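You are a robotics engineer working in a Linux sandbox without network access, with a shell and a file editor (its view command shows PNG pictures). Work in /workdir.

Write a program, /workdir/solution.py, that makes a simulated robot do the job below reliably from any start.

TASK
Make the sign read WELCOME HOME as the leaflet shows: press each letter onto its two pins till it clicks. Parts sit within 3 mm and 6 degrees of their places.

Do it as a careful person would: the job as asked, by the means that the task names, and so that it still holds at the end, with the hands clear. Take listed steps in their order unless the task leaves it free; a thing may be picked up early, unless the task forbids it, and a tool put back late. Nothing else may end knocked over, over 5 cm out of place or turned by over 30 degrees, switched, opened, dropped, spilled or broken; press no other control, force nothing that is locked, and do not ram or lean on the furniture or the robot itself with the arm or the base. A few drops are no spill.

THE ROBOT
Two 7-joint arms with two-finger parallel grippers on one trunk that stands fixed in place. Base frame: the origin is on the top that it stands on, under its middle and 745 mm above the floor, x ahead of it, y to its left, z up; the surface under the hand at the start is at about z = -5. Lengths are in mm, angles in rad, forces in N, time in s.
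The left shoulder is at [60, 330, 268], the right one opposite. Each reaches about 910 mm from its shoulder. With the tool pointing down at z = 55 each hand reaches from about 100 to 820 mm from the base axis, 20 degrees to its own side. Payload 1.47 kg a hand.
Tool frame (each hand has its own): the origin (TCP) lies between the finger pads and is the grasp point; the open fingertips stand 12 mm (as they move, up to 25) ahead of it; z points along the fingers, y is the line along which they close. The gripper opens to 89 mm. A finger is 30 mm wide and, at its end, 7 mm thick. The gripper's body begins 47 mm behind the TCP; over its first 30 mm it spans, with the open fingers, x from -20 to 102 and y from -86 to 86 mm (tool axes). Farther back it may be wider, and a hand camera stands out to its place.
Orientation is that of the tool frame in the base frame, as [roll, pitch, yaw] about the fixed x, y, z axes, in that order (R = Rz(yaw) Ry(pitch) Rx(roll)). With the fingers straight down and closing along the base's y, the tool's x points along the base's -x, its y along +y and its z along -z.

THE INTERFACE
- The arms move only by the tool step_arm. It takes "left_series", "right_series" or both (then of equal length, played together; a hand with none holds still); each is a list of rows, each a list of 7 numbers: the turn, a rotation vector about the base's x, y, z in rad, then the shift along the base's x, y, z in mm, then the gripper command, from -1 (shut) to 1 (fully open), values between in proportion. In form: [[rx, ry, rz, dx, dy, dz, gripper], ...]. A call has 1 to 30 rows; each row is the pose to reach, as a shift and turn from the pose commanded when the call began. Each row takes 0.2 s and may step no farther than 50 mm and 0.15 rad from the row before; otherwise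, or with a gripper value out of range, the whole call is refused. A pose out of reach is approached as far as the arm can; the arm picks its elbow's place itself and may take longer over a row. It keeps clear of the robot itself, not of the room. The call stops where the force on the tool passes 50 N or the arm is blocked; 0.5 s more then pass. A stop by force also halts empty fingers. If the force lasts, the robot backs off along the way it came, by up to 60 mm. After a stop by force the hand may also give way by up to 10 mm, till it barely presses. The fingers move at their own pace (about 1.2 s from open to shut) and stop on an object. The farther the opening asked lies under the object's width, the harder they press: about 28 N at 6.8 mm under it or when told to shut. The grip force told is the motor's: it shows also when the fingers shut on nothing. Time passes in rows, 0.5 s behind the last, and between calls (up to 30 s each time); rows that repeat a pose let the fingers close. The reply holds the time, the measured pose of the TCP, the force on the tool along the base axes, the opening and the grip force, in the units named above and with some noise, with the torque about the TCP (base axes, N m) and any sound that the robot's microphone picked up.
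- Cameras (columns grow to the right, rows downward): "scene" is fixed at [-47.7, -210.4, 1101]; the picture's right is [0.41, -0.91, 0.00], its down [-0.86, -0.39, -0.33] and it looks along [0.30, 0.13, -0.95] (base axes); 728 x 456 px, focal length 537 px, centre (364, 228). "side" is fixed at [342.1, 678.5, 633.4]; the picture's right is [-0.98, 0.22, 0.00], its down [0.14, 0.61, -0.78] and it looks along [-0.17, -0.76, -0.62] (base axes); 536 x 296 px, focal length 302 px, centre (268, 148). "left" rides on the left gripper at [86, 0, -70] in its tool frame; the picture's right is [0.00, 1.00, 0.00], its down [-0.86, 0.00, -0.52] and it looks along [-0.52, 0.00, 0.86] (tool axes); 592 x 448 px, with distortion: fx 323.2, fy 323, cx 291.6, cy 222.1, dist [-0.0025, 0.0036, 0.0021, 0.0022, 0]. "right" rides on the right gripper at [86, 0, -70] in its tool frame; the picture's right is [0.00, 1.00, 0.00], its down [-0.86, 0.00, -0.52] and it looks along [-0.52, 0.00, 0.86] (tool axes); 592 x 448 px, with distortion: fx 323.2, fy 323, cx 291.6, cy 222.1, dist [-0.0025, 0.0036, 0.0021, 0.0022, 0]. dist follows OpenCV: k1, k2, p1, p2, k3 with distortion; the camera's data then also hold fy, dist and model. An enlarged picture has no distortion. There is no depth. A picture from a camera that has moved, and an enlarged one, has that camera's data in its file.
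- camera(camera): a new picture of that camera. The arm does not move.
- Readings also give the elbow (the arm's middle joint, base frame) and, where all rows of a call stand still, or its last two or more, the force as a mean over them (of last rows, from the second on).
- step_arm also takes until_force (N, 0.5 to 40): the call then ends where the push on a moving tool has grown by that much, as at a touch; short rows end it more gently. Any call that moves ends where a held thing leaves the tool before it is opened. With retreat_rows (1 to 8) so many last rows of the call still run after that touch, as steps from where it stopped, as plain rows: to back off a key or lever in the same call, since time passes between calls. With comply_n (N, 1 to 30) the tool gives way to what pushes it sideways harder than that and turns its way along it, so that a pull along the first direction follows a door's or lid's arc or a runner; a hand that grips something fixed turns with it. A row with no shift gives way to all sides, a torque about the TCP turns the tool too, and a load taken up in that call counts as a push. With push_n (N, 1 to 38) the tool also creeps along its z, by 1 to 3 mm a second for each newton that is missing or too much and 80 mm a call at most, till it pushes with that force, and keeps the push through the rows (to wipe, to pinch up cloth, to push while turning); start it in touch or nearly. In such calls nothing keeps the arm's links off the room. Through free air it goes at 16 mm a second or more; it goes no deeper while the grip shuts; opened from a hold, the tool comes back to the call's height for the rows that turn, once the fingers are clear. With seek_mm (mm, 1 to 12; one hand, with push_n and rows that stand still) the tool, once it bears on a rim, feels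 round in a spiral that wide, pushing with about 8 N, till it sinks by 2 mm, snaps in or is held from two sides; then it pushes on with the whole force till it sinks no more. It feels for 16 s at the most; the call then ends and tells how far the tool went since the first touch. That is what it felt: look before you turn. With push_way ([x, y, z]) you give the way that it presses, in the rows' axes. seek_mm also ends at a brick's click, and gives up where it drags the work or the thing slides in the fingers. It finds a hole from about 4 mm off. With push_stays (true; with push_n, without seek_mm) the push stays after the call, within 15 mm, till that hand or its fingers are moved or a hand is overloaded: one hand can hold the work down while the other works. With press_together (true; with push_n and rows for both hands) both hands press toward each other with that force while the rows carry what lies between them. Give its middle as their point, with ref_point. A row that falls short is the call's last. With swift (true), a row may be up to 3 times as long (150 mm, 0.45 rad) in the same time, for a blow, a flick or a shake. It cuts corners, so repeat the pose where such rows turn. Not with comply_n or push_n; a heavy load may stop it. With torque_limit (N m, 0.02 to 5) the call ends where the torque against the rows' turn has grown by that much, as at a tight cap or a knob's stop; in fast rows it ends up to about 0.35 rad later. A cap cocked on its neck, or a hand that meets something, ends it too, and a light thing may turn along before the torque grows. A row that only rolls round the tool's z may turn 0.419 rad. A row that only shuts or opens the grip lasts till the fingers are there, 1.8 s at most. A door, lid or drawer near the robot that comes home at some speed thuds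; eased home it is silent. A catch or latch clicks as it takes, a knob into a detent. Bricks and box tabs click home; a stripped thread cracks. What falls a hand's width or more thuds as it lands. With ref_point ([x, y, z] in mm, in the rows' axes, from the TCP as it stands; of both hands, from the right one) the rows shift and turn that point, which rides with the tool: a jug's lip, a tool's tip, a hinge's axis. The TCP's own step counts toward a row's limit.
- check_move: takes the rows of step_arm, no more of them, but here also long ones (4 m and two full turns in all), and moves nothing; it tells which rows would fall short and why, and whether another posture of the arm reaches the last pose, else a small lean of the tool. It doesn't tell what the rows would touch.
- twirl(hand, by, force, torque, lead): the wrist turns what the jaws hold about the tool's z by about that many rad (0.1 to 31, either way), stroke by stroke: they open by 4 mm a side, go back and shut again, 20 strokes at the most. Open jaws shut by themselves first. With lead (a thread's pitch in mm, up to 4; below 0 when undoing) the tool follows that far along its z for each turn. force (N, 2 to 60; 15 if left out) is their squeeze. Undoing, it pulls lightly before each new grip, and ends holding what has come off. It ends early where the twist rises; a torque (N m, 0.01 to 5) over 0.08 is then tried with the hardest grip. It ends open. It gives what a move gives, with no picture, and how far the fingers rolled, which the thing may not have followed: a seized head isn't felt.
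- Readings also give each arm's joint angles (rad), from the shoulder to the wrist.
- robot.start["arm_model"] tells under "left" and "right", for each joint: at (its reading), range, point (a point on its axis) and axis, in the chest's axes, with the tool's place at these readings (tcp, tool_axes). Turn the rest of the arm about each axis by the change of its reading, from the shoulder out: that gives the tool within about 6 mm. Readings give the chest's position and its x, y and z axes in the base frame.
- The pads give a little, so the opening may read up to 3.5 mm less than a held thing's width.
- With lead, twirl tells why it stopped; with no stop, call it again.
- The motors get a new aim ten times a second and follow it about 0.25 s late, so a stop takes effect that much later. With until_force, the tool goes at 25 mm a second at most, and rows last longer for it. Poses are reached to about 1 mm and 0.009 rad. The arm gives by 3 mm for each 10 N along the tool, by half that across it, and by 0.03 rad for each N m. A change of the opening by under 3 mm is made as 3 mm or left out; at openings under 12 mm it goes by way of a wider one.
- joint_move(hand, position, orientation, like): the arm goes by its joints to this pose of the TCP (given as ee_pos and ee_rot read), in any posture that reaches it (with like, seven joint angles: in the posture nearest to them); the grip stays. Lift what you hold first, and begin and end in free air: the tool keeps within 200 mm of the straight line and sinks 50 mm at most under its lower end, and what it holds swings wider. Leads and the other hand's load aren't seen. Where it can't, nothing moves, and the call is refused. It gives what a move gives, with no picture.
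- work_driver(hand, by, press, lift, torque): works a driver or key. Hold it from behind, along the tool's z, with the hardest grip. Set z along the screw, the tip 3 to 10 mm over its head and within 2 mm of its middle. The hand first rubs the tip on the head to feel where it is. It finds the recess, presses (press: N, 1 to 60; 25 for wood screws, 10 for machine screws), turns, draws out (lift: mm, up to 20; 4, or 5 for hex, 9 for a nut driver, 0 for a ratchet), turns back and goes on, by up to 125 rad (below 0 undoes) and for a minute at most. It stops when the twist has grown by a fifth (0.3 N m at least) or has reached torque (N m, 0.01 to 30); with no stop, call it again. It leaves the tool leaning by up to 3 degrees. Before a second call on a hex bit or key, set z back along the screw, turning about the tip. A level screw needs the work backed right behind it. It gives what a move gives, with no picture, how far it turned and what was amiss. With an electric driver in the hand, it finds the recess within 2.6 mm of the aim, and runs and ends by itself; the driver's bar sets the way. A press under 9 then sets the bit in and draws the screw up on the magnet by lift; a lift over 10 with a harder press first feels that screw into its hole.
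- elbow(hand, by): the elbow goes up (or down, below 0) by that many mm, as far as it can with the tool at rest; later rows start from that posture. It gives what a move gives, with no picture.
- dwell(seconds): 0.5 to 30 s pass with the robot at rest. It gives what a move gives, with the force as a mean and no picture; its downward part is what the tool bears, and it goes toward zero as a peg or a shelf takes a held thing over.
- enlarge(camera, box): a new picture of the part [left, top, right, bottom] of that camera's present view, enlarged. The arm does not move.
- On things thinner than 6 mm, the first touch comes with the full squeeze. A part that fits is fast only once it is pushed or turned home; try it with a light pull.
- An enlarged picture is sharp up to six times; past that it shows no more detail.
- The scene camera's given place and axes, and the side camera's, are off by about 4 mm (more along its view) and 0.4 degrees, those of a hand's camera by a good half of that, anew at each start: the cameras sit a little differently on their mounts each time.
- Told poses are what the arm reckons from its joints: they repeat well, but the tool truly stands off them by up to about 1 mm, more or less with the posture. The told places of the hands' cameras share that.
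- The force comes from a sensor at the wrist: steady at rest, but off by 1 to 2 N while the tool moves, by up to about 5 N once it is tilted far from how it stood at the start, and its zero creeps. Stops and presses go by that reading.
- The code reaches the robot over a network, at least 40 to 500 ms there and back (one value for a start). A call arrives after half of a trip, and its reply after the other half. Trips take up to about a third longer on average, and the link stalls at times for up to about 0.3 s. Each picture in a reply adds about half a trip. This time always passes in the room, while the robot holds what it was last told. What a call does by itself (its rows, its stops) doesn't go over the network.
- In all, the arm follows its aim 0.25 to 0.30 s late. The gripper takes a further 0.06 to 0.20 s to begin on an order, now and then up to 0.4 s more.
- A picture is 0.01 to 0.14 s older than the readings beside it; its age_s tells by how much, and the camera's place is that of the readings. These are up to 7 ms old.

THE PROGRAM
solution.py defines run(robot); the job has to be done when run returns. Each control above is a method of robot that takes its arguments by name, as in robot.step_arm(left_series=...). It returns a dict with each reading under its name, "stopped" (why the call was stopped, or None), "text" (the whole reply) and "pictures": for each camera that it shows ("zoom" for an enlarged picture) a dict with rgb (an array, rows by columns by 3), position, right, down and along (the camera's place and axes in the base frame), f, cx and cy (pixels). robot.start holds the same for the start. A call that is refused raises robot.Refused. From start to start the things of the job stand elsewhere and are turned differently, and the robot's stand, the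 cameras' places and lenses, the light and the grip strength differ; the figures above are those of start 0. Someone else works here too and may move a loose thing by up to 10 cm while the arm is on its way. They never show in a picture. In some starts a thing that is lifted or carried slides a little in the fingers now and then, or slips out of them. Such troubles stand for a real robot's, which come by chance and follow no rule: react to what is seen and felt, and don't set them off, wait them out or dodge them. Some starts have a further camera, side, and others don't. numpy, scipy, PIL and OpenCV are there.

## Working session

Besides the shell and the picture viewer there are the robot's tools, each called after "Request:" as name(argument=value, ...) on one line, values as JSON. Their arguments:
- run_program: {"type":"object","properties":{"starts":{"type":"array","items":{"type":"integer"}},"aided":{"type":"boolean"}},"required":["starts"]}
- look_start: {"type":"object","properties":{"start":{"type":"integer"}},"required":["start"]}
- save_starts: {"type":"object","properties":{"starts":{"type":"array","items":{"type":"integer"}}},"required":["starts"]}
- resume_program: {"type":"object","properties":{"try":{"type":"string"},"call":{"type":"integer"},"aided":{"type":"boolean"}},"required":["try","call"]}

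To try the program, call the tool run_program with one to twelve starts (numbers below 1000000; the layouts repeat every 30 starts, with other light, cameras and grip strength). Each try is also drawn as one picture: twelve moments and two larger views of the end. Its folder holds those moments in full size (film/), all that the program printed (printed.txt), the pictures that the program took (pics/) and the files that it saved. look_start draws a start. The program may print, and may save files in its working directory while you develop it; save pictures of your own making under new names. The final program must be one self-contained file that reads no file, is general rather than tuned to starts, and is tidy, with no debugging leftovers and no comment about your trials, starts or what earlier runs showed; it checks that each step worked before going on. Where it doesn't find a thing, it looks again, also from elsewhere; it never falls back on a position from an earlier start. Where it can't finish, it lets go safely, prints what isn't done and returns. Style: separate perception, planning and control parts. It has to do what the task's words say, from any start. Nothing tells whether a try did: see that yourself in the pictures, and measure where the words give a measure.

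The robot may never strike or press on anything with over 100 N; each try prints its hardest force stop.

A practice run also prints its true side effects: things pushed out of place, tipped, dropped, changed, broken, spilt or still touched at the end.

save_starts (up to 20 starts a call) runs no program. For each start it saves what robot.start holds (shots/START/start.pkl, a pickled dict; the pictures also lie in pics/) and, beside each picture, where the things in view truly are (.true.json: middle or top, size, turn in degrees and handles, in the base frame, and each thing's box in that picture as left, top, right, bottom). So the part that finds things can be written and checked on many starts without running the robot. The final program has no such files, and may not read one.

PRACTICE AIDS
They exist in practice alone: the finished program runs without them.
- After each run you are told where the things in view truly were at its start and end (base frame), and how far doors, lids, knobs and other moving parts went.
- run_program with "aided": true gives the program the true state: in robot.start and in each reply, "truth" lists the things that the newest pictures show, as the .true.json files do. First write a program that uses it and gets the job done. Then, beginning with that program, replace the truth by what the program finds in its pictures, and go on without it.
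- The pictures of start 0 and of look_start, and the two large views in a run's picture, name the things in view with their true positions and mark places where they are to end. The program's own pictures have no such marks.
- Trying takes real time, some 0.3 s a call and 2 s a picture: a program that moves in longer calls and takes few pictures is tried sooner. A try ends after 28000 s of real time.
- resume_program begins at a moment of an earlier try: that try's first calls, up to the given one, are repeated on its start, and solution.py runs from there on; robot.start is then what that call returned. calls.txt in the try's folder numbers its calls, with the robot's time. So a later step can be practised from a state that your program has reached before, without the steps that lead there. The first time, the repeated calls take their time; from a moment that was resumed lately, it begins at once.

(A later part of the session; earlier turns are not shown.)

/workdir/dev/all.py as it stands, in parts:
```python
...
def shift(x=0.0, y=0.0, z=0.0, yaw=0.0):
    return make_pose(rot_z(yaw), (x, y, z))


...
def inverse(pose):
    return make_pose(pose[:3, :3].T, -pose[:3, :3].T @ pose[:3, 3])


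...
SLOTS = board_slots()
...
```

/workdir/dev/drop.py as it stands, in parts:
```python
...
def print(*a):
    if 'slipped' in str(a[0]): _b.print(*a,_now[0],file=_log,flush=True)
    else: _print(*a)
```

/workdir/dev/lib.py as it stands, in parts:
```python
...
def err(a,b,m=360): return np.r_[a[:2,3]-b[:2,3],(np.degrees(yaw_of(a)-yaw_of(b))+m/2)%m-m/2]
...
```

Request:
run_program(starts=[1012,1043,1074,1105,1136,1167,1198,1229,1230,1261,1292,1323])

```text
start 1012: the program ran to its end; ended at 644 s after 289 calls; force stops 0; side effects: none; picture: runs/034_start1012/film.png
truly, at the start (base frame, mm): sign board middle [305.0, -66.0, 8.0], turned -89.0 degrees; wooden w letter middle [319.0, -515.0, 3.0], turned 141.0 degrees; wooden e letter middle [110.0, -87.0, 3.0], turned 157.0 degrees; wooden l letter middle [440.0, -256.0, 3.0], turned -17.0 degrees; wooden c letter middle [409.0, 227.0, 3.0], turned -26.0 degrees; wooden o letter middle [240.0, -423.0, 3.0], turned 98.0 degrees; wooden m letter middle [527.0, 168.0, 3.0], turned -8.0 degrees; wooden e letter middle [352.0, -427.0, 3.0], turned 15.0 degrees; wooden h letter middle [529.0, 330.0, 3.0], turned -7.0 degrees; wooden o letter middle [267.0, 215.0, 3.0], turned 71.0 degrees; wooden m letter middle [544.0, -413.0, 3.0], turned 86.0 degrees; wooden e letter middle [246.0, 395.0, 3.0], turned -77.0 degrees; sign leaflet middle [597.0, -124.0, 128.0], turned -93.0 degrees
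truly, at the end (base frame, mm): sign board middle [305.0, -65.0, 8.0], turned -89.0 degrees; wooden w letter middle [344.0, 97.0, 19.0], turned -89.0 degrees; wooden e letter middle [345.0, 37.0, 19.0], turned -89.0 degrees; wooden l letter middle [346.0, -11.0, 19.0], turned -89.0 degrees; wooden c letter middle [347.0, -63.0, 19.0], turned -89.0 degrees; wooden o letter middle [262.0, -36.0, 19.0], turned -89.0 degrees; wooden m letter middle [348.0, -180.0, 19.0], turned -89.0 degrees; wooden e letter middle [349.0, -236.0, 19.0], turned -89.0 degrees; wooden h letter middle [261.0, 19.0, 19.0], turned -89.0 degrees; wooden o letter middle [348.0, -120.0, 19.0], turned 91.0 degrees; wooden m letter middle [263.0, -96.0, 19.0], turned -89.0 degrees; wooden e letter middle [264.0, -152.0, 19.0], turned -89.0 degrees
The sign reads WELCOME HOME.

start 1043: the program ran to its end; ended at 624 s after 334 calls; force stops 0; side effects: none; picture: runs/034_start1043/film.png
truly, at the start (base frame, mm): sign board middle [334.0, 19.0, 11.0], turned -88.0 degrees; wooden w letter middle [571.0, -323.0, 6.0], turned -168.0 degrees; wooden e letter middle [179.0, 19.0, 6.0], turned 132.0 degrees; wooden l letter middle [153.0, -128.0, 6.0], turned -53.0 degrees; wooden c letter middle [383.0, 348.0, 6.0], turned 91.0 degrees; wooden o letter middle [440.0, -352.0, 6.0], turned 36.0 degrees; wooden m letter middle [298.0, 297.0, 6.0], turned -151.0 degrees; wooden e letter middle [226.0, -346.0, 6.0], turned 36.0 degrees; wooden h letter middle [29.0, 133.0, 6.0], turned 149.0 degrees; wooden o letter middle [517.0, 274.0, 6.0], turned -18.0 degrees; wooden m letter middle [164.0, -432.0, 6.0], turned 36.0 degrees; wooden e letter middle [380.0, 480.0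, 6.0], turned 43.0 degrees; sign leaflet middle [578.0, 0.0, 131.0], turned -87.0 degrees
truly, at the end (base frame, mm): sign board middle [333.0, 20.0, 11.0], turned -88.0 degrees; wooden w letter middle [368.0, 183.0, 22.0], turned -88.0 degrees; wooden e letter middle [371.0, 123.0, 22.0], turned -88.0 degrees; wooden l letter middle [373.0, 75.0, 22.0], turned -88.0 degrees; wooden c letter middle [375.0, 23.0, 22.0], turned -88.0 degrees; wooden o letter middle [377.0, -34.0, 22.0], turned 92.0 degrees; wooden m letter middle [380.0, -94.0, 22.0], turned -87.0 degrees; wooden e letter middle [295.0, -68.0, 22.0], turned -88.0 degrees; wooden h letter middle [287.0, 103.0, 22.0], turned -88.0 degrees; wooden o letter middle [290.0, 48.0, 22.0], turned -88.0 degrees; wooden m letter middle [292.0, -12.0, 22.0], turned -87.0 degrees; wooden e letter middle [382.0, -150.0, 22.0], turned -88.0 degrees
Trouble with L (letter 3 of WELCOME): it did not slide onto its pins.
Trouble with L (letter 3 of WELCOME): it did not slide onto its pins.
The sign reads WELCOME HOME.

start 1074: the program ran to its end; ended at 775 s after 373 calls; force stops 0; side effects: none; picture: runs/034_start1074/film.png
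truly, at the start (base frame, mm): sign board middle [259.0, -62.0, 12.0], turned -87.0 degrees; wooden w letter middle [31.0, -146.0, 7.0], turned 118.0 degrees; wooden e letter middle [394.0, 77.0, 7.0], turned 45.0 degrees; wooden l letter middle [556.0, -348.0, 7.0], turned -90.0 degrees; wooden c letter middle [264.0, 277.0, 7.0], turned 27.0 degrees; wooden o letter middle [352.0, -382.0, 7.0], turned -74.0 degrees; wooden m letter middle [57.0, 182.0, 7.0], turned 171.0 degrees; wooden e letter middle [59.0, -445.0, 7.0], turned -22.0 degrees; wooden h letter middle [397.0, 396.0, 7.0], turned 2.0 degrees; wooden o letter middle [403.0, 225.0, 7.0], turned 129.0 degrees; wooden m letter middle [224.0, -457.0, 7.0], turned -114.0 degrees; wooden e letter middle [140.0, 235.0, 7.0], turned 94.0 degrees; sign leaflet middle [543.0, -28.0, 131.0], turned -87.0 degrees
truly, at the end (base frame, mm): sign board middle [258.0, -62.0, 12.0], turned -87.0 degrees; wooden w letter middle [291.0, 101.0, 23.0], turned -87.0 degrees; wooden e letter middle [295.0, 41.0, 23.0], turned -87.0 degrees; wooden l letter middle [297.0, -7.0, 23.0], turned -87.0 degrees; wooden c letter middle [300.0, -59.0, 23.0], turned -87.0 degrees; wooden o letter middle [215.0, -35.0, 23.0], turned 93.0 degrees; wooden m letter middle [218.0, -95.0, 23.0], turned -87.0 degrees; wooden e letter middle [310.0, -232.0, 23.0], turned -87.0 degrees; wooden h letter middle [212.0, 20.0, 23.0], turned -87.0 degrees; wooden o letter middle [304.0, -116.0, 23.0], turned -87.0 degrees; wooden m letter middle [307.0, -176.0, 23.0], turned -86.0 degrees; wooden e letter middle [221.0, -151.0, 23.0], turned -87.0 degrees
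The sign reads WELCOME HOME.

start 1105: the program ran to its end; ended at 624 s after 376 calls; force stops 0; side effects: none; picture: runs/034_start1105/film.png
truly, at the start (base frame, mm): sign board middle [231.0, -98.0, 8.0], turned 88.0 degrees; wooden w letter middle [465.0, -524.0, 3.0], turned -24.0 degrees; wooden e letter middle [346.0, 182.0, 3.0], turned -23.0 degrees; wooden l letter middle [391.0, -186.0, 3.0], turned 23.0 degrees; wooden c letter middle [464.0, 191.0, 3.0], turned -104.0 degrees; wooden o letter middle [436.0, -280.0, 3.0], turned 86.0 degrees; wooden m letter middle [18.0, 102.0, 3.0], turned 173.0 degrees; wooden e letter middle [435.0, -425.0, 3.0], turned -12.0 degrees; wooden h letter middle [318.0, 360.0, 3.0], turned -12.0 degrees; wooden o letter middle [222.0, 332.0, 3.0], turned 147.0 degrees; wooden m letter middle [188.0, -419.0, 3.0], turned 170.0 degrees; wooden e letter middle [546.0, 299.0, 3.0], turned -159.0 degrees; sign leaflet middle [585.0, -124.0, 127.0], turned -85.0 degrees
truly, at the end (base frame, mm): sign board middle [231.0, -98.0, 8.0], turned 88.0 degrees; wooden w letter middle [184.0, -258.0, 19.0], turned 88.0 degrees; wooden e letter middle [186.0, -198.0, 19.0], turned 88.0 degrees; wooden l letter middle [187.0, -150.0, 19.0], turned 88.0 degrees; wooden c letter middle [189.0, -98.0, 19.0], turned 88.0 degrees; wooden o letter middle [191.0, -41.0, 19.0], turned 88.0 degrees; wooden m letter middle [193.0, 19.0, 19.0], turned 88.0 degrees; wooden e letter middle [276.0, -13.0, 19.0], turned 88.0 degrees; wooden h letter middle [270.0, -184.0, 19.0], turned -92.0 degrees; wooden o letter middle [272.0, -129.0, 19.0], turned 88.0 degrees; wooden m letter middle [274.0, -69.0, 19.0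], turned 88.0 degrees; wooden e letter middle [195.0, 75.0, 19.0], turned 88.0 degrees
The sign reads WELCOME HOME.

start 1136: the program ran to its end; ended at 633 s after 334 calls; force stops 0; side effects: none; picture: runs/034_start1136/film.png
truly, at the start (base frame, mm): sign board middle [308.0, -124.0, 12.0], turned -93.0 degrees; wooden w letter middle [221.0, -409.0, 7.0], turned 86.0 degrees; wooden e letter middle [323.0, 174.0, 7.0], turned 34.0 degrees; wooden l letter middle [166.0, -491.0, 7.0], turned -45.0 degrees; wooden c letter middle [469.0, 230.0, 7.0], turned 41.0 degrees; wooden o letter middle [384.0, -435.0, 7.0], turned -26.0 degrees; wooden m letter middle [133.0, -105.0, 7.0], turned -12.0 degrees; wooden e letter middle [251.0, -514.0, 7.0], turned 168.0 degrees; wooden h letter middle [473.0, -20.0, 7.0], turned -16.0 degrees; wooden o letter middle [171.0, 128.0, 7.0], turned 73.0 degrees; wooden m letter middle [145.0, -247.0, 7.0], turned -172.0 degrees; wooden e letter middle [493.0, 333.0, 7.0], turned -53.0 degrees; sign leaflet middle [605.0, -130.0, 131.0], turned -95.0 degrees
truly, at the end (base frame, mm): sign board middle [308.0, -124.0, 12.0], turned -93.0 degrees; wooden w letter middle [358.0, 35.0, 23.0], turned -93.0 degrees; wooden e letter middle [262.0, -208.0, 23.0], turned -93.0 degrees; wooden l letter middle [353.0, -73.0, 23.0], turned -93.0 degrees; wooden c letter middle [350.0, -125.0, 23.0], turned -93.0 degrees; wooden o letter middle [347.0, -182.0, 23.0], turned 87.0 degrees; wooden m letter middle [344.0, -242.0, 23.0], turned -93.0 degrees; wooden e letter middle [342.0, -297.0, 23.0], turned -92.0 degrees; wooden h letter middle [271.0, -37.0, 23.0], turned -93.0 degrees; wooden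 o letter middle [268.0, -92.0, 23.0], turned -93.0 degrees; wooden m letter middle [265.0, -152.0, 23.0], turned -93.0 degrees; wooden e letter middle [355.0, -25.0, 23.0], turned -93.0 degrees
The sign reads WELCOME HOME.

start 1167: the program ran to its end; ended at 643 s after 304 calls; force stops 0; side effects: none; picture: runs/034_start1167/film.png
truly, at the start (base frame, mm): sign board middle [313.0, -165.0, 3.0], turned -81.0 degrees; wooden w letter middle [221.0, -508.0, -2.0], turned 39.0 degrees; wooden e letter middle [123.0, 213.0, -2.0], turned -117.0 degrees; wooden l letter middle [507.0, -386.0, -2.0], turned -69.0 degrees; wooden c letter middle [462.0, -77.0, -2.0], turned -160.0 degrees; wooden o letter middle [614.0, -432.0, -2.0], turned -20.0 degrees; wooden m letter middle [389.0, 160.0, -2.0], turned 135.0 degrees; wooden e letter middle [396.0, -467.0, -2.0], turned -174.0 degrees; wooden h letter middle [129.0, 120.0, -2.0], turned -17.0 degrees; wooden o letter middle [463.0, 319.0, -2.0], turned -167.0 degrees; wooden m letter middle [299.0, -461.0, -2.0], turned 176.0 degrees; wooden e letter middle [266.0, 251.0, -2.0], turned 170.0 degrees; sign leaflet middle [629.0, -121.0, 123.0], turned -86.0 degrees
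truly, at the end (base frame, mm): sign board middle [313.0, -164.0, 3.0], turned -81.0 degrees; wooden w letter middle [330.0, 1.0, 15.0], turned -82.0 degrees; wooden e letter middle [284.0, -256.0, 15.0], turned -81.0 degrees; wooden l letter middle [346.0, -105.0, 15.0], turned -81.0 degrees; wooden c letter middle [354.0, -157.0, 15.0], turned -81.0 degrees; wooden o letter middle [362.0, -213.0, 15.0], turned -81.0 degrees; wooden m letter middle [371.0, -272.0, 15.0], turned -82.0 degrees; wooden e letter middle [339.0, -58.0, 15.0], turned -81.0 degrees; wooden h letter middle [258.0, -87.0, 15.0], turned 98.0 degrees; wooden o letter middle [267.0, -141.0, 15.0], turned 99.0 degrees; wooden m letter middle [276.0, -200.0, 15.0], turned -82.0 degrees; wooden e letter middle [380.0, -328.0, 15.0], turned -81.0 degrees
The sign reads WELCOME HOME.

start 1198: the program ran to its end; ended at 658 s after 353 calls; force stops 0; side effects: none; picture: runs/034_start1198/film.png
truly, at the start (base frame, mm): sign board middle [264.0, 14.0, 4.0], turned -92.0 degrees; wooden w letter middle [376.0, -341.0, -1.0], turned -117.0 degrees; wooden e letter middle [387.0, 345.0, -1.0], turned 42.0 degrees; wooden l letter middle [361.0, -453.0, -1.0], turned -94.0 degrees; wooden c letter middle [177.0, 322.0, -1.0], turned 15.0 degrees; wooden o letter middle [347.0, -264.0, -1.0], turned 83.0 degrees; wooden m letter middle [330.0, 488.0, -1.0], turned -141.0 degrees; wooden e letter middle [-23.0, -230.0, -1.0], turned -164.0 degrees; wooden h letter middle [414.0, 40.0, -1.0], turned 36.0 degrees; wooden o letter middle [474.0, 297.0, -1.0], turned -3.0 degrees; wooden m letter middle [163.0, -351.0, -1.0], turned -81.0 degrees; wooden e letter middle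 [197.0, 447.0, -1.0], turned -4.0 degrees; sign leaflet middle [573.0, -39.0, 123.0], turned -94.0 degrees
truly, at the end (base frame, mm): sign board middle [264.0, 15.0, 4.0], turned -92.0 degrees; wooden w letter middle [312.0, 174.0, 15.0], turned -92.0 degrees; wooden e letter middle [310.0, 114.0, 15.0], turned -92.0 degrees; wooden l letter middle [308.0, 66.0, 15.0], turned -92.0 degrees; wooden c letter middle [306.0, 14.0, 15.0], turned -92.0 degrees; wooden o letter middle [304.0, -43.0, 15.0], turned -92.0 degrees; wooden m letter middle [301.0, -103.0, 15.0], turned -93.0 degrees; wooden e letter middle [219.0, -70.0, 15.0], turned -92.0 degrees; wooden h letter middle [225.0, 101.0, 15.0], turned 88.0 degrees; wooden o letter middle [223.0, 46.0, 15.0], turned 87.0 degrees; wooden m letter middle [221.0, -14.0, 15.0], turned -93.0 degrees; wooden e letter middle [299.0, -159.0, 15.0], turned -92.0 degrees
Trouble with W (letter 1 of WELCOME): the fingers did not get hold of it.
The sign reads WELCOME HOME.

start 1229: the program ran to its end; ended at 580 s after 317 calls; force stops 0; side effects: none; picture: runs/034_start1229/film.png
truly, at the start (base frame, mm): sign board middle [330.0, -56.0, 12.0], turned -84.0 degrees; wooden w letter middle [226.0, -402.0, 7.0], turned -117.0 degrees; wooden e letter middle [294.0, 356.0, 7.0], turned -178.0 degrees; wooden l letter middle [519.0, -406.0, 7.0], turned -100.0 degrees; wooden c letter middle [154.0, 185.0, 7.0], turned 18.0 degrees; wooden o letter middle [470.0, -561.0, 7.0], turned -90.0 degrees; wooden m letter middle [467.0, 411.0, 7.0], turned 82.0 degrees; wooden e letter middle [447.0, -334.0, 7.0], turned 163.0 degrees; wooden h letter middle [475.0, -90.0, 7.0], turned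 -47.0 degrees; wooden o letter middle [347.0, 221.0, 7.0], turned -76.0 degrees; wooden m letter middle [374.0, -556.0, 7.0], turned -175.0 degrees; wooden e letter middle [445.0, 326.0, 7.0], turned 115.0 degrees; sign leaflet middle [624.0, -9.0, 131.0], turned -84.0 degrees
truly, at the end (base frame, mm): sign board middle [330.0, -56.0, 12.0], turned -84.0 degrees; wooden w letter middle [355.0, 109.0, 23.0], turned -84.0 degrees; wooden e letter middle [297.0, -146.0, 23.0], turned -84.0 degrees; wooden l letter middle [366.0, 1.0, 23.0], turned -84.0 degrees; wooden c letter middle [372.0, -50.0, 23.0], turned -84.0 degrees; wooden o letter middle [378.0, -107.0, 23.0], turned 96.0 degrees; wooden m letter middle [384.0, -167.0, 23.0], turned -84.0 degrees; wooden e letter middle [390.0, -222.0, 23.0], turned -84.0 degrees; wooden h letter middle [280.0, 24.0, 23.0], turned -84.0 degrees; wooden o letter middle [285.0, -31.0, 23.0], turned -84.0 degrees; wooden m letter middle [291.0, -90.0, 23.0], turned -84.0 degrees; wooden e letter middle [361.0, 49.0, 23.0], turned -84.0 degrees
The sign reads WELCOME HOME.

start 1230: the program ran to its end; ended at 618 s after 331 calls; force stops 0; side effects: none; picture: runs/034_start1230/film.png
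truly, at the start (base frame, mm): sign board middle [310.0, -88.0, 13.0], turned -99.0 degrees; wooden w letter middle [163.0, -412.0, 8.0], turned -4.0 degrees; wooden e letter middle [150.0, 174.0, 8.0], turned -120.0 degrees; wooden l letter middle [369.0, -370.0, 8.0], turned 153.0 degrees; wooden c letter middle [514.0, 107.0, 8.0], turned 61.0 degrees; wooden o letter middle [65.0, -193.0, 8.0], turned -136.0 degrees; wooden m letter middle [278.0, 208.0, 8.0], turned 166.0 degrees; wooden e letter middle [238.0, -480.0, 8.0], turned -116.0 degrees; wooden h letter middle [363.0, 265.0, 8.0], turned 116.0 degrees; wooden o letter middle [465.0, 318.0, 8.0], turned -96.0 degrees; wooden m letter middle [208.0, -563.0, 8.0], turned -175.0 degrees; wooden e letter middle [541.0, 212.0, 8.0], turned -72.0 degrees; sign leaflet middle [550.0, -171.0, 133.0], turned -93.0 degrees
truly, at the end (base frame, mm): sign board middle [310.0, -87.0, 13.0], turned -99.0 degrees; wooden w letter middle [376.0, 66.0, 24.0], turned -99.0 degrees; wooden e letter middle [256.0, -167.0, 24.0], turned -98.0 degrees; wooden l letter middle [360.0, -41.0, 24.0], turned -98.0 degrees; wooden c letter middle [352.0, -93.0, 24.0], turned -98.0 degrees; wooden o letter middle [273.0, -52.0, 24.0], turned 81.0 degrees; wooden m letter middle [334.0, -208.0, 24.0], turned -99.0 degrees; wooden e letter middle [326.0, -264.0, 24.0], turned -99.0 degrees; wooden h letter middle [281.0, 3.0, 24.0], turned -99.0 degrees; wooden o letter middle [343.0, -149.0, 24.0], turned -99.0 degrees; wooden m letter middle [264.0, -111.0, 24.0], turned -98.0 degrees; wooden e letter middle [367.0, 6.0, 24.0], turned -99.0 degrees
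The sign reads WELCOME HOME.

start 1261: the program ran to its end; ended at 661 s after 373 calls; force stops 0; side effects: none; picture: runs/034_start1261/film.png
truly, at the start (base frame, mm): sign board middle [335.0, 244.0, 8.0], turned 99.0 degrees; wooden w letter middle [143.0, 28.0, 3.0], turned -136.0 degrees; wooden e letter middle [152.0, 365.0, 3.0], turned -12.0 degrees; wooden l letter middle [229.0, -113.0, 3.0], turned -166.0 degrees; wooden c letter middle [562.0, 572.0, 3.0], turned -52.0 degrees; wooden o letter middle [119.0, -64.0, 3.0], turned 126.0 degrees; wooden m letter middle [139.0, 222.0, 3.0], turned 169.0 degrees; wooden e letter middle [359.0, -203.0, 3.0], turned -28.0 degrees; wooden h letter middle [287.0, 625.0, 3.0], turned -172.0 degrees; wooden o letter middle [371.0, 537.0, 3.0], turned -139.0 degrees; wooden m letter middle [469.0, -178.0, 3.0], turned 20.0 degrees; wooden e letter middle [93.0, 477.0, 3.0], turned 16.0 degrees; sign leaflet middle [608.0, 174.0, 127.0], turned -89.0 degrees
truly, at the end (base frame, mm): sign board middle [335.0, 244.0, 8.0], turned 99.0 degrees; wooden w letter middle [319.0, 78.0, 19.0], turned 99.0 degrees; wooden e letter middle [362.0, 336.0, 19.0], turned 99.0 degrees; wooden l letter middle [302.0, 185.0, 19.0], turned 99.0 degrees; wooden c letter middle [293.0, 236.0, 19.0], turned 100.0 degrees; wooden o letter middle [381.0, 222.0, 19.0], turned 99.0 degrees; wooden m letter middle [371.0, 281.0, 19.0], turned 99.0 degrees; wooden e letter middle [265.0, 407.0, 19.0], turned 99.0 degrees; wooden h letter middle [390.0, 168.0, 19.0], turned -81.0 degrees; wooden o letter middle [284.0, 292.0, 19.0], turned -81.0 degrees; wooden m letter middle [274.0, 352.0, 19.0],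 turned 99.0 degrees; wooden e letter middle [310.0, 138.0, 19.0], turned 99.0 degrees
The sign reads WELCOME HOME.

start 1292: the program ran to its end; ended at 706 s after 366 calls; force stops 0; side effects: none; picture: runs/034_start1292/film.png
truly, at the start (base frame, mm): sign board middle [338.0, -63.0, 9.0], turned -84.0 degrees; wooden w letter middle [684.0, -403.0, 4.0], turned 167.0 degrees; wooden e letter middle [75.0, 199.0, 4.0], turned 27.0 degrees; wooden l letter middle [305.0, -335.0, 4.0], turned -164.0 degrees; wooden c letter middle [215.0, 329.0, 4.0], turned -13.0 degrees; wooden o letter middle [461.0, -342.0, 4.0], turned 95.0 degrees; wooden m letter middle [92.0, 87.0, 4.0], turned 26.0 degrees; wooden e letter middle [490.0, -552.0, 4.0], turned -38.0 degrees; wooden h letter middle [450.0, 270.0, 4.0], turned -2.0 degrees; wooden o letter middle [447.0, 389.0, 4.0], turned -36.0 degrees; wooden m letter middle [270.0, -467.0, 4.0], turned -54.0 degrees; wooden e letter middle [281.0, 391.0, 4.0], turned 105.0 degrees; sign leaflet middle [586.0, -132.0, 128.0], turned -83.0 degrees
truly, at the end (base frame, mm): sign board middle [338.0, -63.0, 9.0], turned -84.0 degrees; wooden w letter middle [364.0, 102.0, 20.0], turned -84.0 degrees; wooden e letter middle [305.0, -153.0, 20.0], turned -84.0 degrees; wooden l letter middle [375.0, -6.0, 20.0], turned -84.0 degrees; wooden c letter middle [380.0, -58.0, 20.0], turned -84.0 degrees; wooden o letter middle [294.0, -37.0, 20.0], turned -84.0 degrees; wooden m letter middle [392.0, -174.0, 20.0], turned -84.0 degrees; wooden e letter middle [370.0, 42.0, 20.0], turned -84.0 degrees; wooden h letter middle [288.0, 17.0, 20.0], turned -84.0 degrees; wooden o letter middle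 [386.0, -114.0, 20.0], turned -84.0 degrees; wooden m letter middle [300.0, -97.0, 20.0], turned -84.0 degrees; wooden e letter middle [397.0, -230.0, 20.0], turned -84.0 degrees
The sign reads WELCOME HOME.

start 1323: the program ran to its end; ended at 723 s after 361 calls; force stops 0; side effects: none; picture: runs/034_start1323/film.png
truly, at the start (base frame, mm): sign board middle [320.0, -51.0, 5.0], turned -93.0 degrees; wooden w letter middle [50.0, -428.0, 0.0], turned 10.0 degrees; wooden e letter middle [300.0, 318.0, 0.0], turned 7.0 degrees; wooden l letter middle [184.0, -307.0, 0.0], turned 140.0 degrees; wooden c letter middle [83.0, 123.0, 0.0], turned 159.0 degrees; wooden o letter middle [48.0, -102.0, 0.0], turned 171.0 degrees; wooden m letter middle [476.0, 218.0, 0.0], turned -146.0 degrees; wooden e letter middle [237.0, -535.0, 0.0], turned 75.0 degrees; wooden h letter middle [95.0, 23.0, 0.0], turned 73.0 degrees; wooden o letter middle [379.0, 265.0, 0.0], turned -139.0 degrees; wooden m letter middle [31.0, -204.0, 0.0], turned 22.0 degrees; wooden e letter middle [251.0, 402.0, 0.0], turned -145.0 degrees; sign leaflet middle [558.0, -64.0, 124.0], turned -92.0 degrees
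truly, at the end (base frame, mm): sign board middle [320.0, -51.0, 5.0], turned -93.0 degrees; wooden w letter middle [372.0, 107.0, 16.0], turned -93.0 degrees; wooden e letter middle [368.0, 47.0, 16.0], turned -93.0 degrees; wooden l letter middle [365.0, 0.0, 16.0], turned -93.0 degrees; wooden c letter middle [362.0, -52.0, 16.0], turned -93.0 degrees; wooden o letter middle [280.0, -19.0, 16.0], turned 87.0 degrees; wooden m letter middle [355.0, -169.0, 16.0], turned -93.0 degrees; wooden e letter middle [351.0, -225.0, 16.0], turned -93.0 degrees; wooden h letter middle [283.0, 36.0, 16.0], turned 87.0 degrees; wooden o letter middle [358.0, -109.0, 16.0], turned 87.0 degrees; wooden m letter middle [276.0, -79.0, 16.0], turned -94.0 degrees; wooden e letter middle [273.0, -135.0, 16.0], turned -93.0 degrees
The sign reads WELCOME HOME.
```

```bash
cd /workdir/dev && cat > t50.py <<'EOF'
from lib import *
D={1012:"305 -65 8 -89;344 97 19 -89;345 37 19 -89;346 -11 19 -89;347 -63 19 -89;262 -36 19 -89;348 -180 19 -89;349 -236 19 -89;261 19 19 -89;348 -120 19 91;263 -96 19 -89;264 -152 19 -89",
1043:"333 20 11 -88;368 183 22 -88;371 123 22 -88;373 75 22 -88;375 23 22 -88;377 -34 22 92;380 -94 22 -87;295 -68 22 -88;287 103 22 -88;290 48 22 -88;292 -12 22 -87;382 -150 22 -88",
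1074:"258 -62 12 -87;291 101 23 -87;295 41 23 -87;297 -7 23 -87;300 -59 23 -87;215 -35 23 93;218 -95 23 -87;310 -232 23 -87;212 20 23 -87;304 -116 23 -87;307 -176 23 -86;221 -151 23 -87",
1105:"231 -98 8 88;184 -258 19 88;186 -198 19 88;187 -150 19 88;189 -98 19 88;191 -41 19 88;193 19 19 88;276 -13 19 88;270 -184 19 -92;272 -129 19 88;274 -69 19 88;195 75 19 88",
1136:"308 -124 12 -93;358 35 23 -93;262 -208 23 -93;353 -73 23 -93;350 -125 23 -93;347 -182 23 87;344 -242 23 -93;342 -297 23 -92;271 -37 23 -93;268 -92 23 -93;265 -152 23 -93;355 -25 23 -93",
1167:"313 -164 3 -81;330 1 15 -82;284 -256 15 -81;346 -105 15 -81;354 -157 15 -81;362 -213 15 -81;371 -272 15 -82;339 -58 15 -81;258 -87 15 98;267 -141 15 99;276 -200 15 -82;380 -328 15 -81",
1198:"264 15 4 -92;312 174 15 -92;310 114 15 -92;308 66 15 -92;306 14 15 -92;304 -43 15 -92;301 -103 15 -93;219 -70 15 -92;225 101 15 88;223 46 15 87;221 -14 15 -93;299 -159 15 -92",
1229:"330 -56 12 -84;355 109 23 -84;297 -146 23 -84;366 1 23 -84;372 -50 23 -84;378 -107 23 96;384 -167 23 -84;390 -222 23 -84;280 24 23 -84;285 -31 23 -84;291 -90 23 -84;361 49 23 -84",
1230:"310 -87 13 -99;376 66 24 -99;256 -167 24 -98;360 -41 24 -98;352 -93 24 -98;273 -52 24 81;334 -208 24 -99;326 -264 24 -99;281 3 24 -99;343 -149 24 -99;264 -111 24 -98;367 6 24 -99",
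1261:"335 244 8 99;319 78 19 99;362 336 19 99;302 185 19 99;293 236 19 100;381 222 19 99;371 281 19 99;265 407 19 99;390 168 19 -81;284 292 19 -81;274 352 19 99;310 138 19 99",
1292:"338 -63 9 -84;364 102 20 -84;305 -153 20 -84;375 -6 20 -84;380 -58 20 -84;294 -37 20 -84;392 -174 20 -84;370 42 20 -84;288 17 20 -84;386 -114 20 -84;300 -97 20 -84;397 -230 20 -84",
1323:"320 -51 5 -93;372 107 16 -93;368 47 16 -93;365 0 16 -93;362 -52 16 -93;280 -19 16 87;355 -169 16 -93;351 -225 16 -93;283 36 16 87;358 -109 16 87;276 -79 16 -94;273 -135 16 -93"}
def check(D):
  for s,t in D.items():
    R=np.array([r.split() for r in t.split(';')],float);B=shift(*R[0,:3],np.radians(R[0,3]));e=[];used=set()
    for n,r in zip('WELCOMEHOME',R[1:]):
        P=inverse(B)@shift(*r[:3],np.radians(r[3]));sl=min((x for x in SLOTS if x.shape.name==n),key=lambda x:np.linalg.norm((x.pose-P)[:2,3]));used.add(sl)
        d=err(P,sl.pose,180 if n in 'OH' else 360);e.append((np.hypot(*d[:2]),abs(d[2]),P[2,3]))
    print(s,'slots',len(used),'worst mm, deg, height over board middle',np.max(e,0))
if __name__=='__main__': check(D)
EOF
python3 t50.py; cd ..; for r in 027 028 029 030 033 034; do echo $r starts with a slip: $(grep -l slipped runs/${r}_*/printed.txt | wc -l); done
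```

```text
1012 slots 11 worst mm, deg, height over board middle [ 2.27  0.   11.  ]
1043 slots 11 worst mm, deg, height over board middle [ 2.76  1.   11.  ]
1074 slots 11 worst mm, deg, height over board middle [ 2.92  1.   11.  ]
1105 slots 11 worst mm, deg, height over board middle [ 2.5  0.  11. ]
1136 slots 11 worst mm, deg, height over board middle [ 2.35  1.   11.  ]
1167 slots 11 worst mm, deg, height over board middle [ 2.65  1.   12.  ]
1198 slots 11 worst mm, deg, height over board middle [ 2.71  1.   11.  ]
1229 slots 11 worst mm, deg, height over board middle [ 2.51  0.   11.  ]
1230 slots 11 worst mm, deg, height over board middle [ 3.06  1.   11.  ]
1261 slots 11 worst mm, deg, height over board middle [ 2.89  1.   11.  ]
1292 slots 11 worst mm, deg, height over board middle [ 2.83  0.   11.  ]
1323 slots 11 worst mm, deg, height over board middle [ 2.6  1.  11. ]
027 starts with a slip: 1
028 starts with a slip: 5
029 starts with a slip: 6
030 starts with a slip: 6
033 starts with a slip: 1
034 starts with a slip: 0
```

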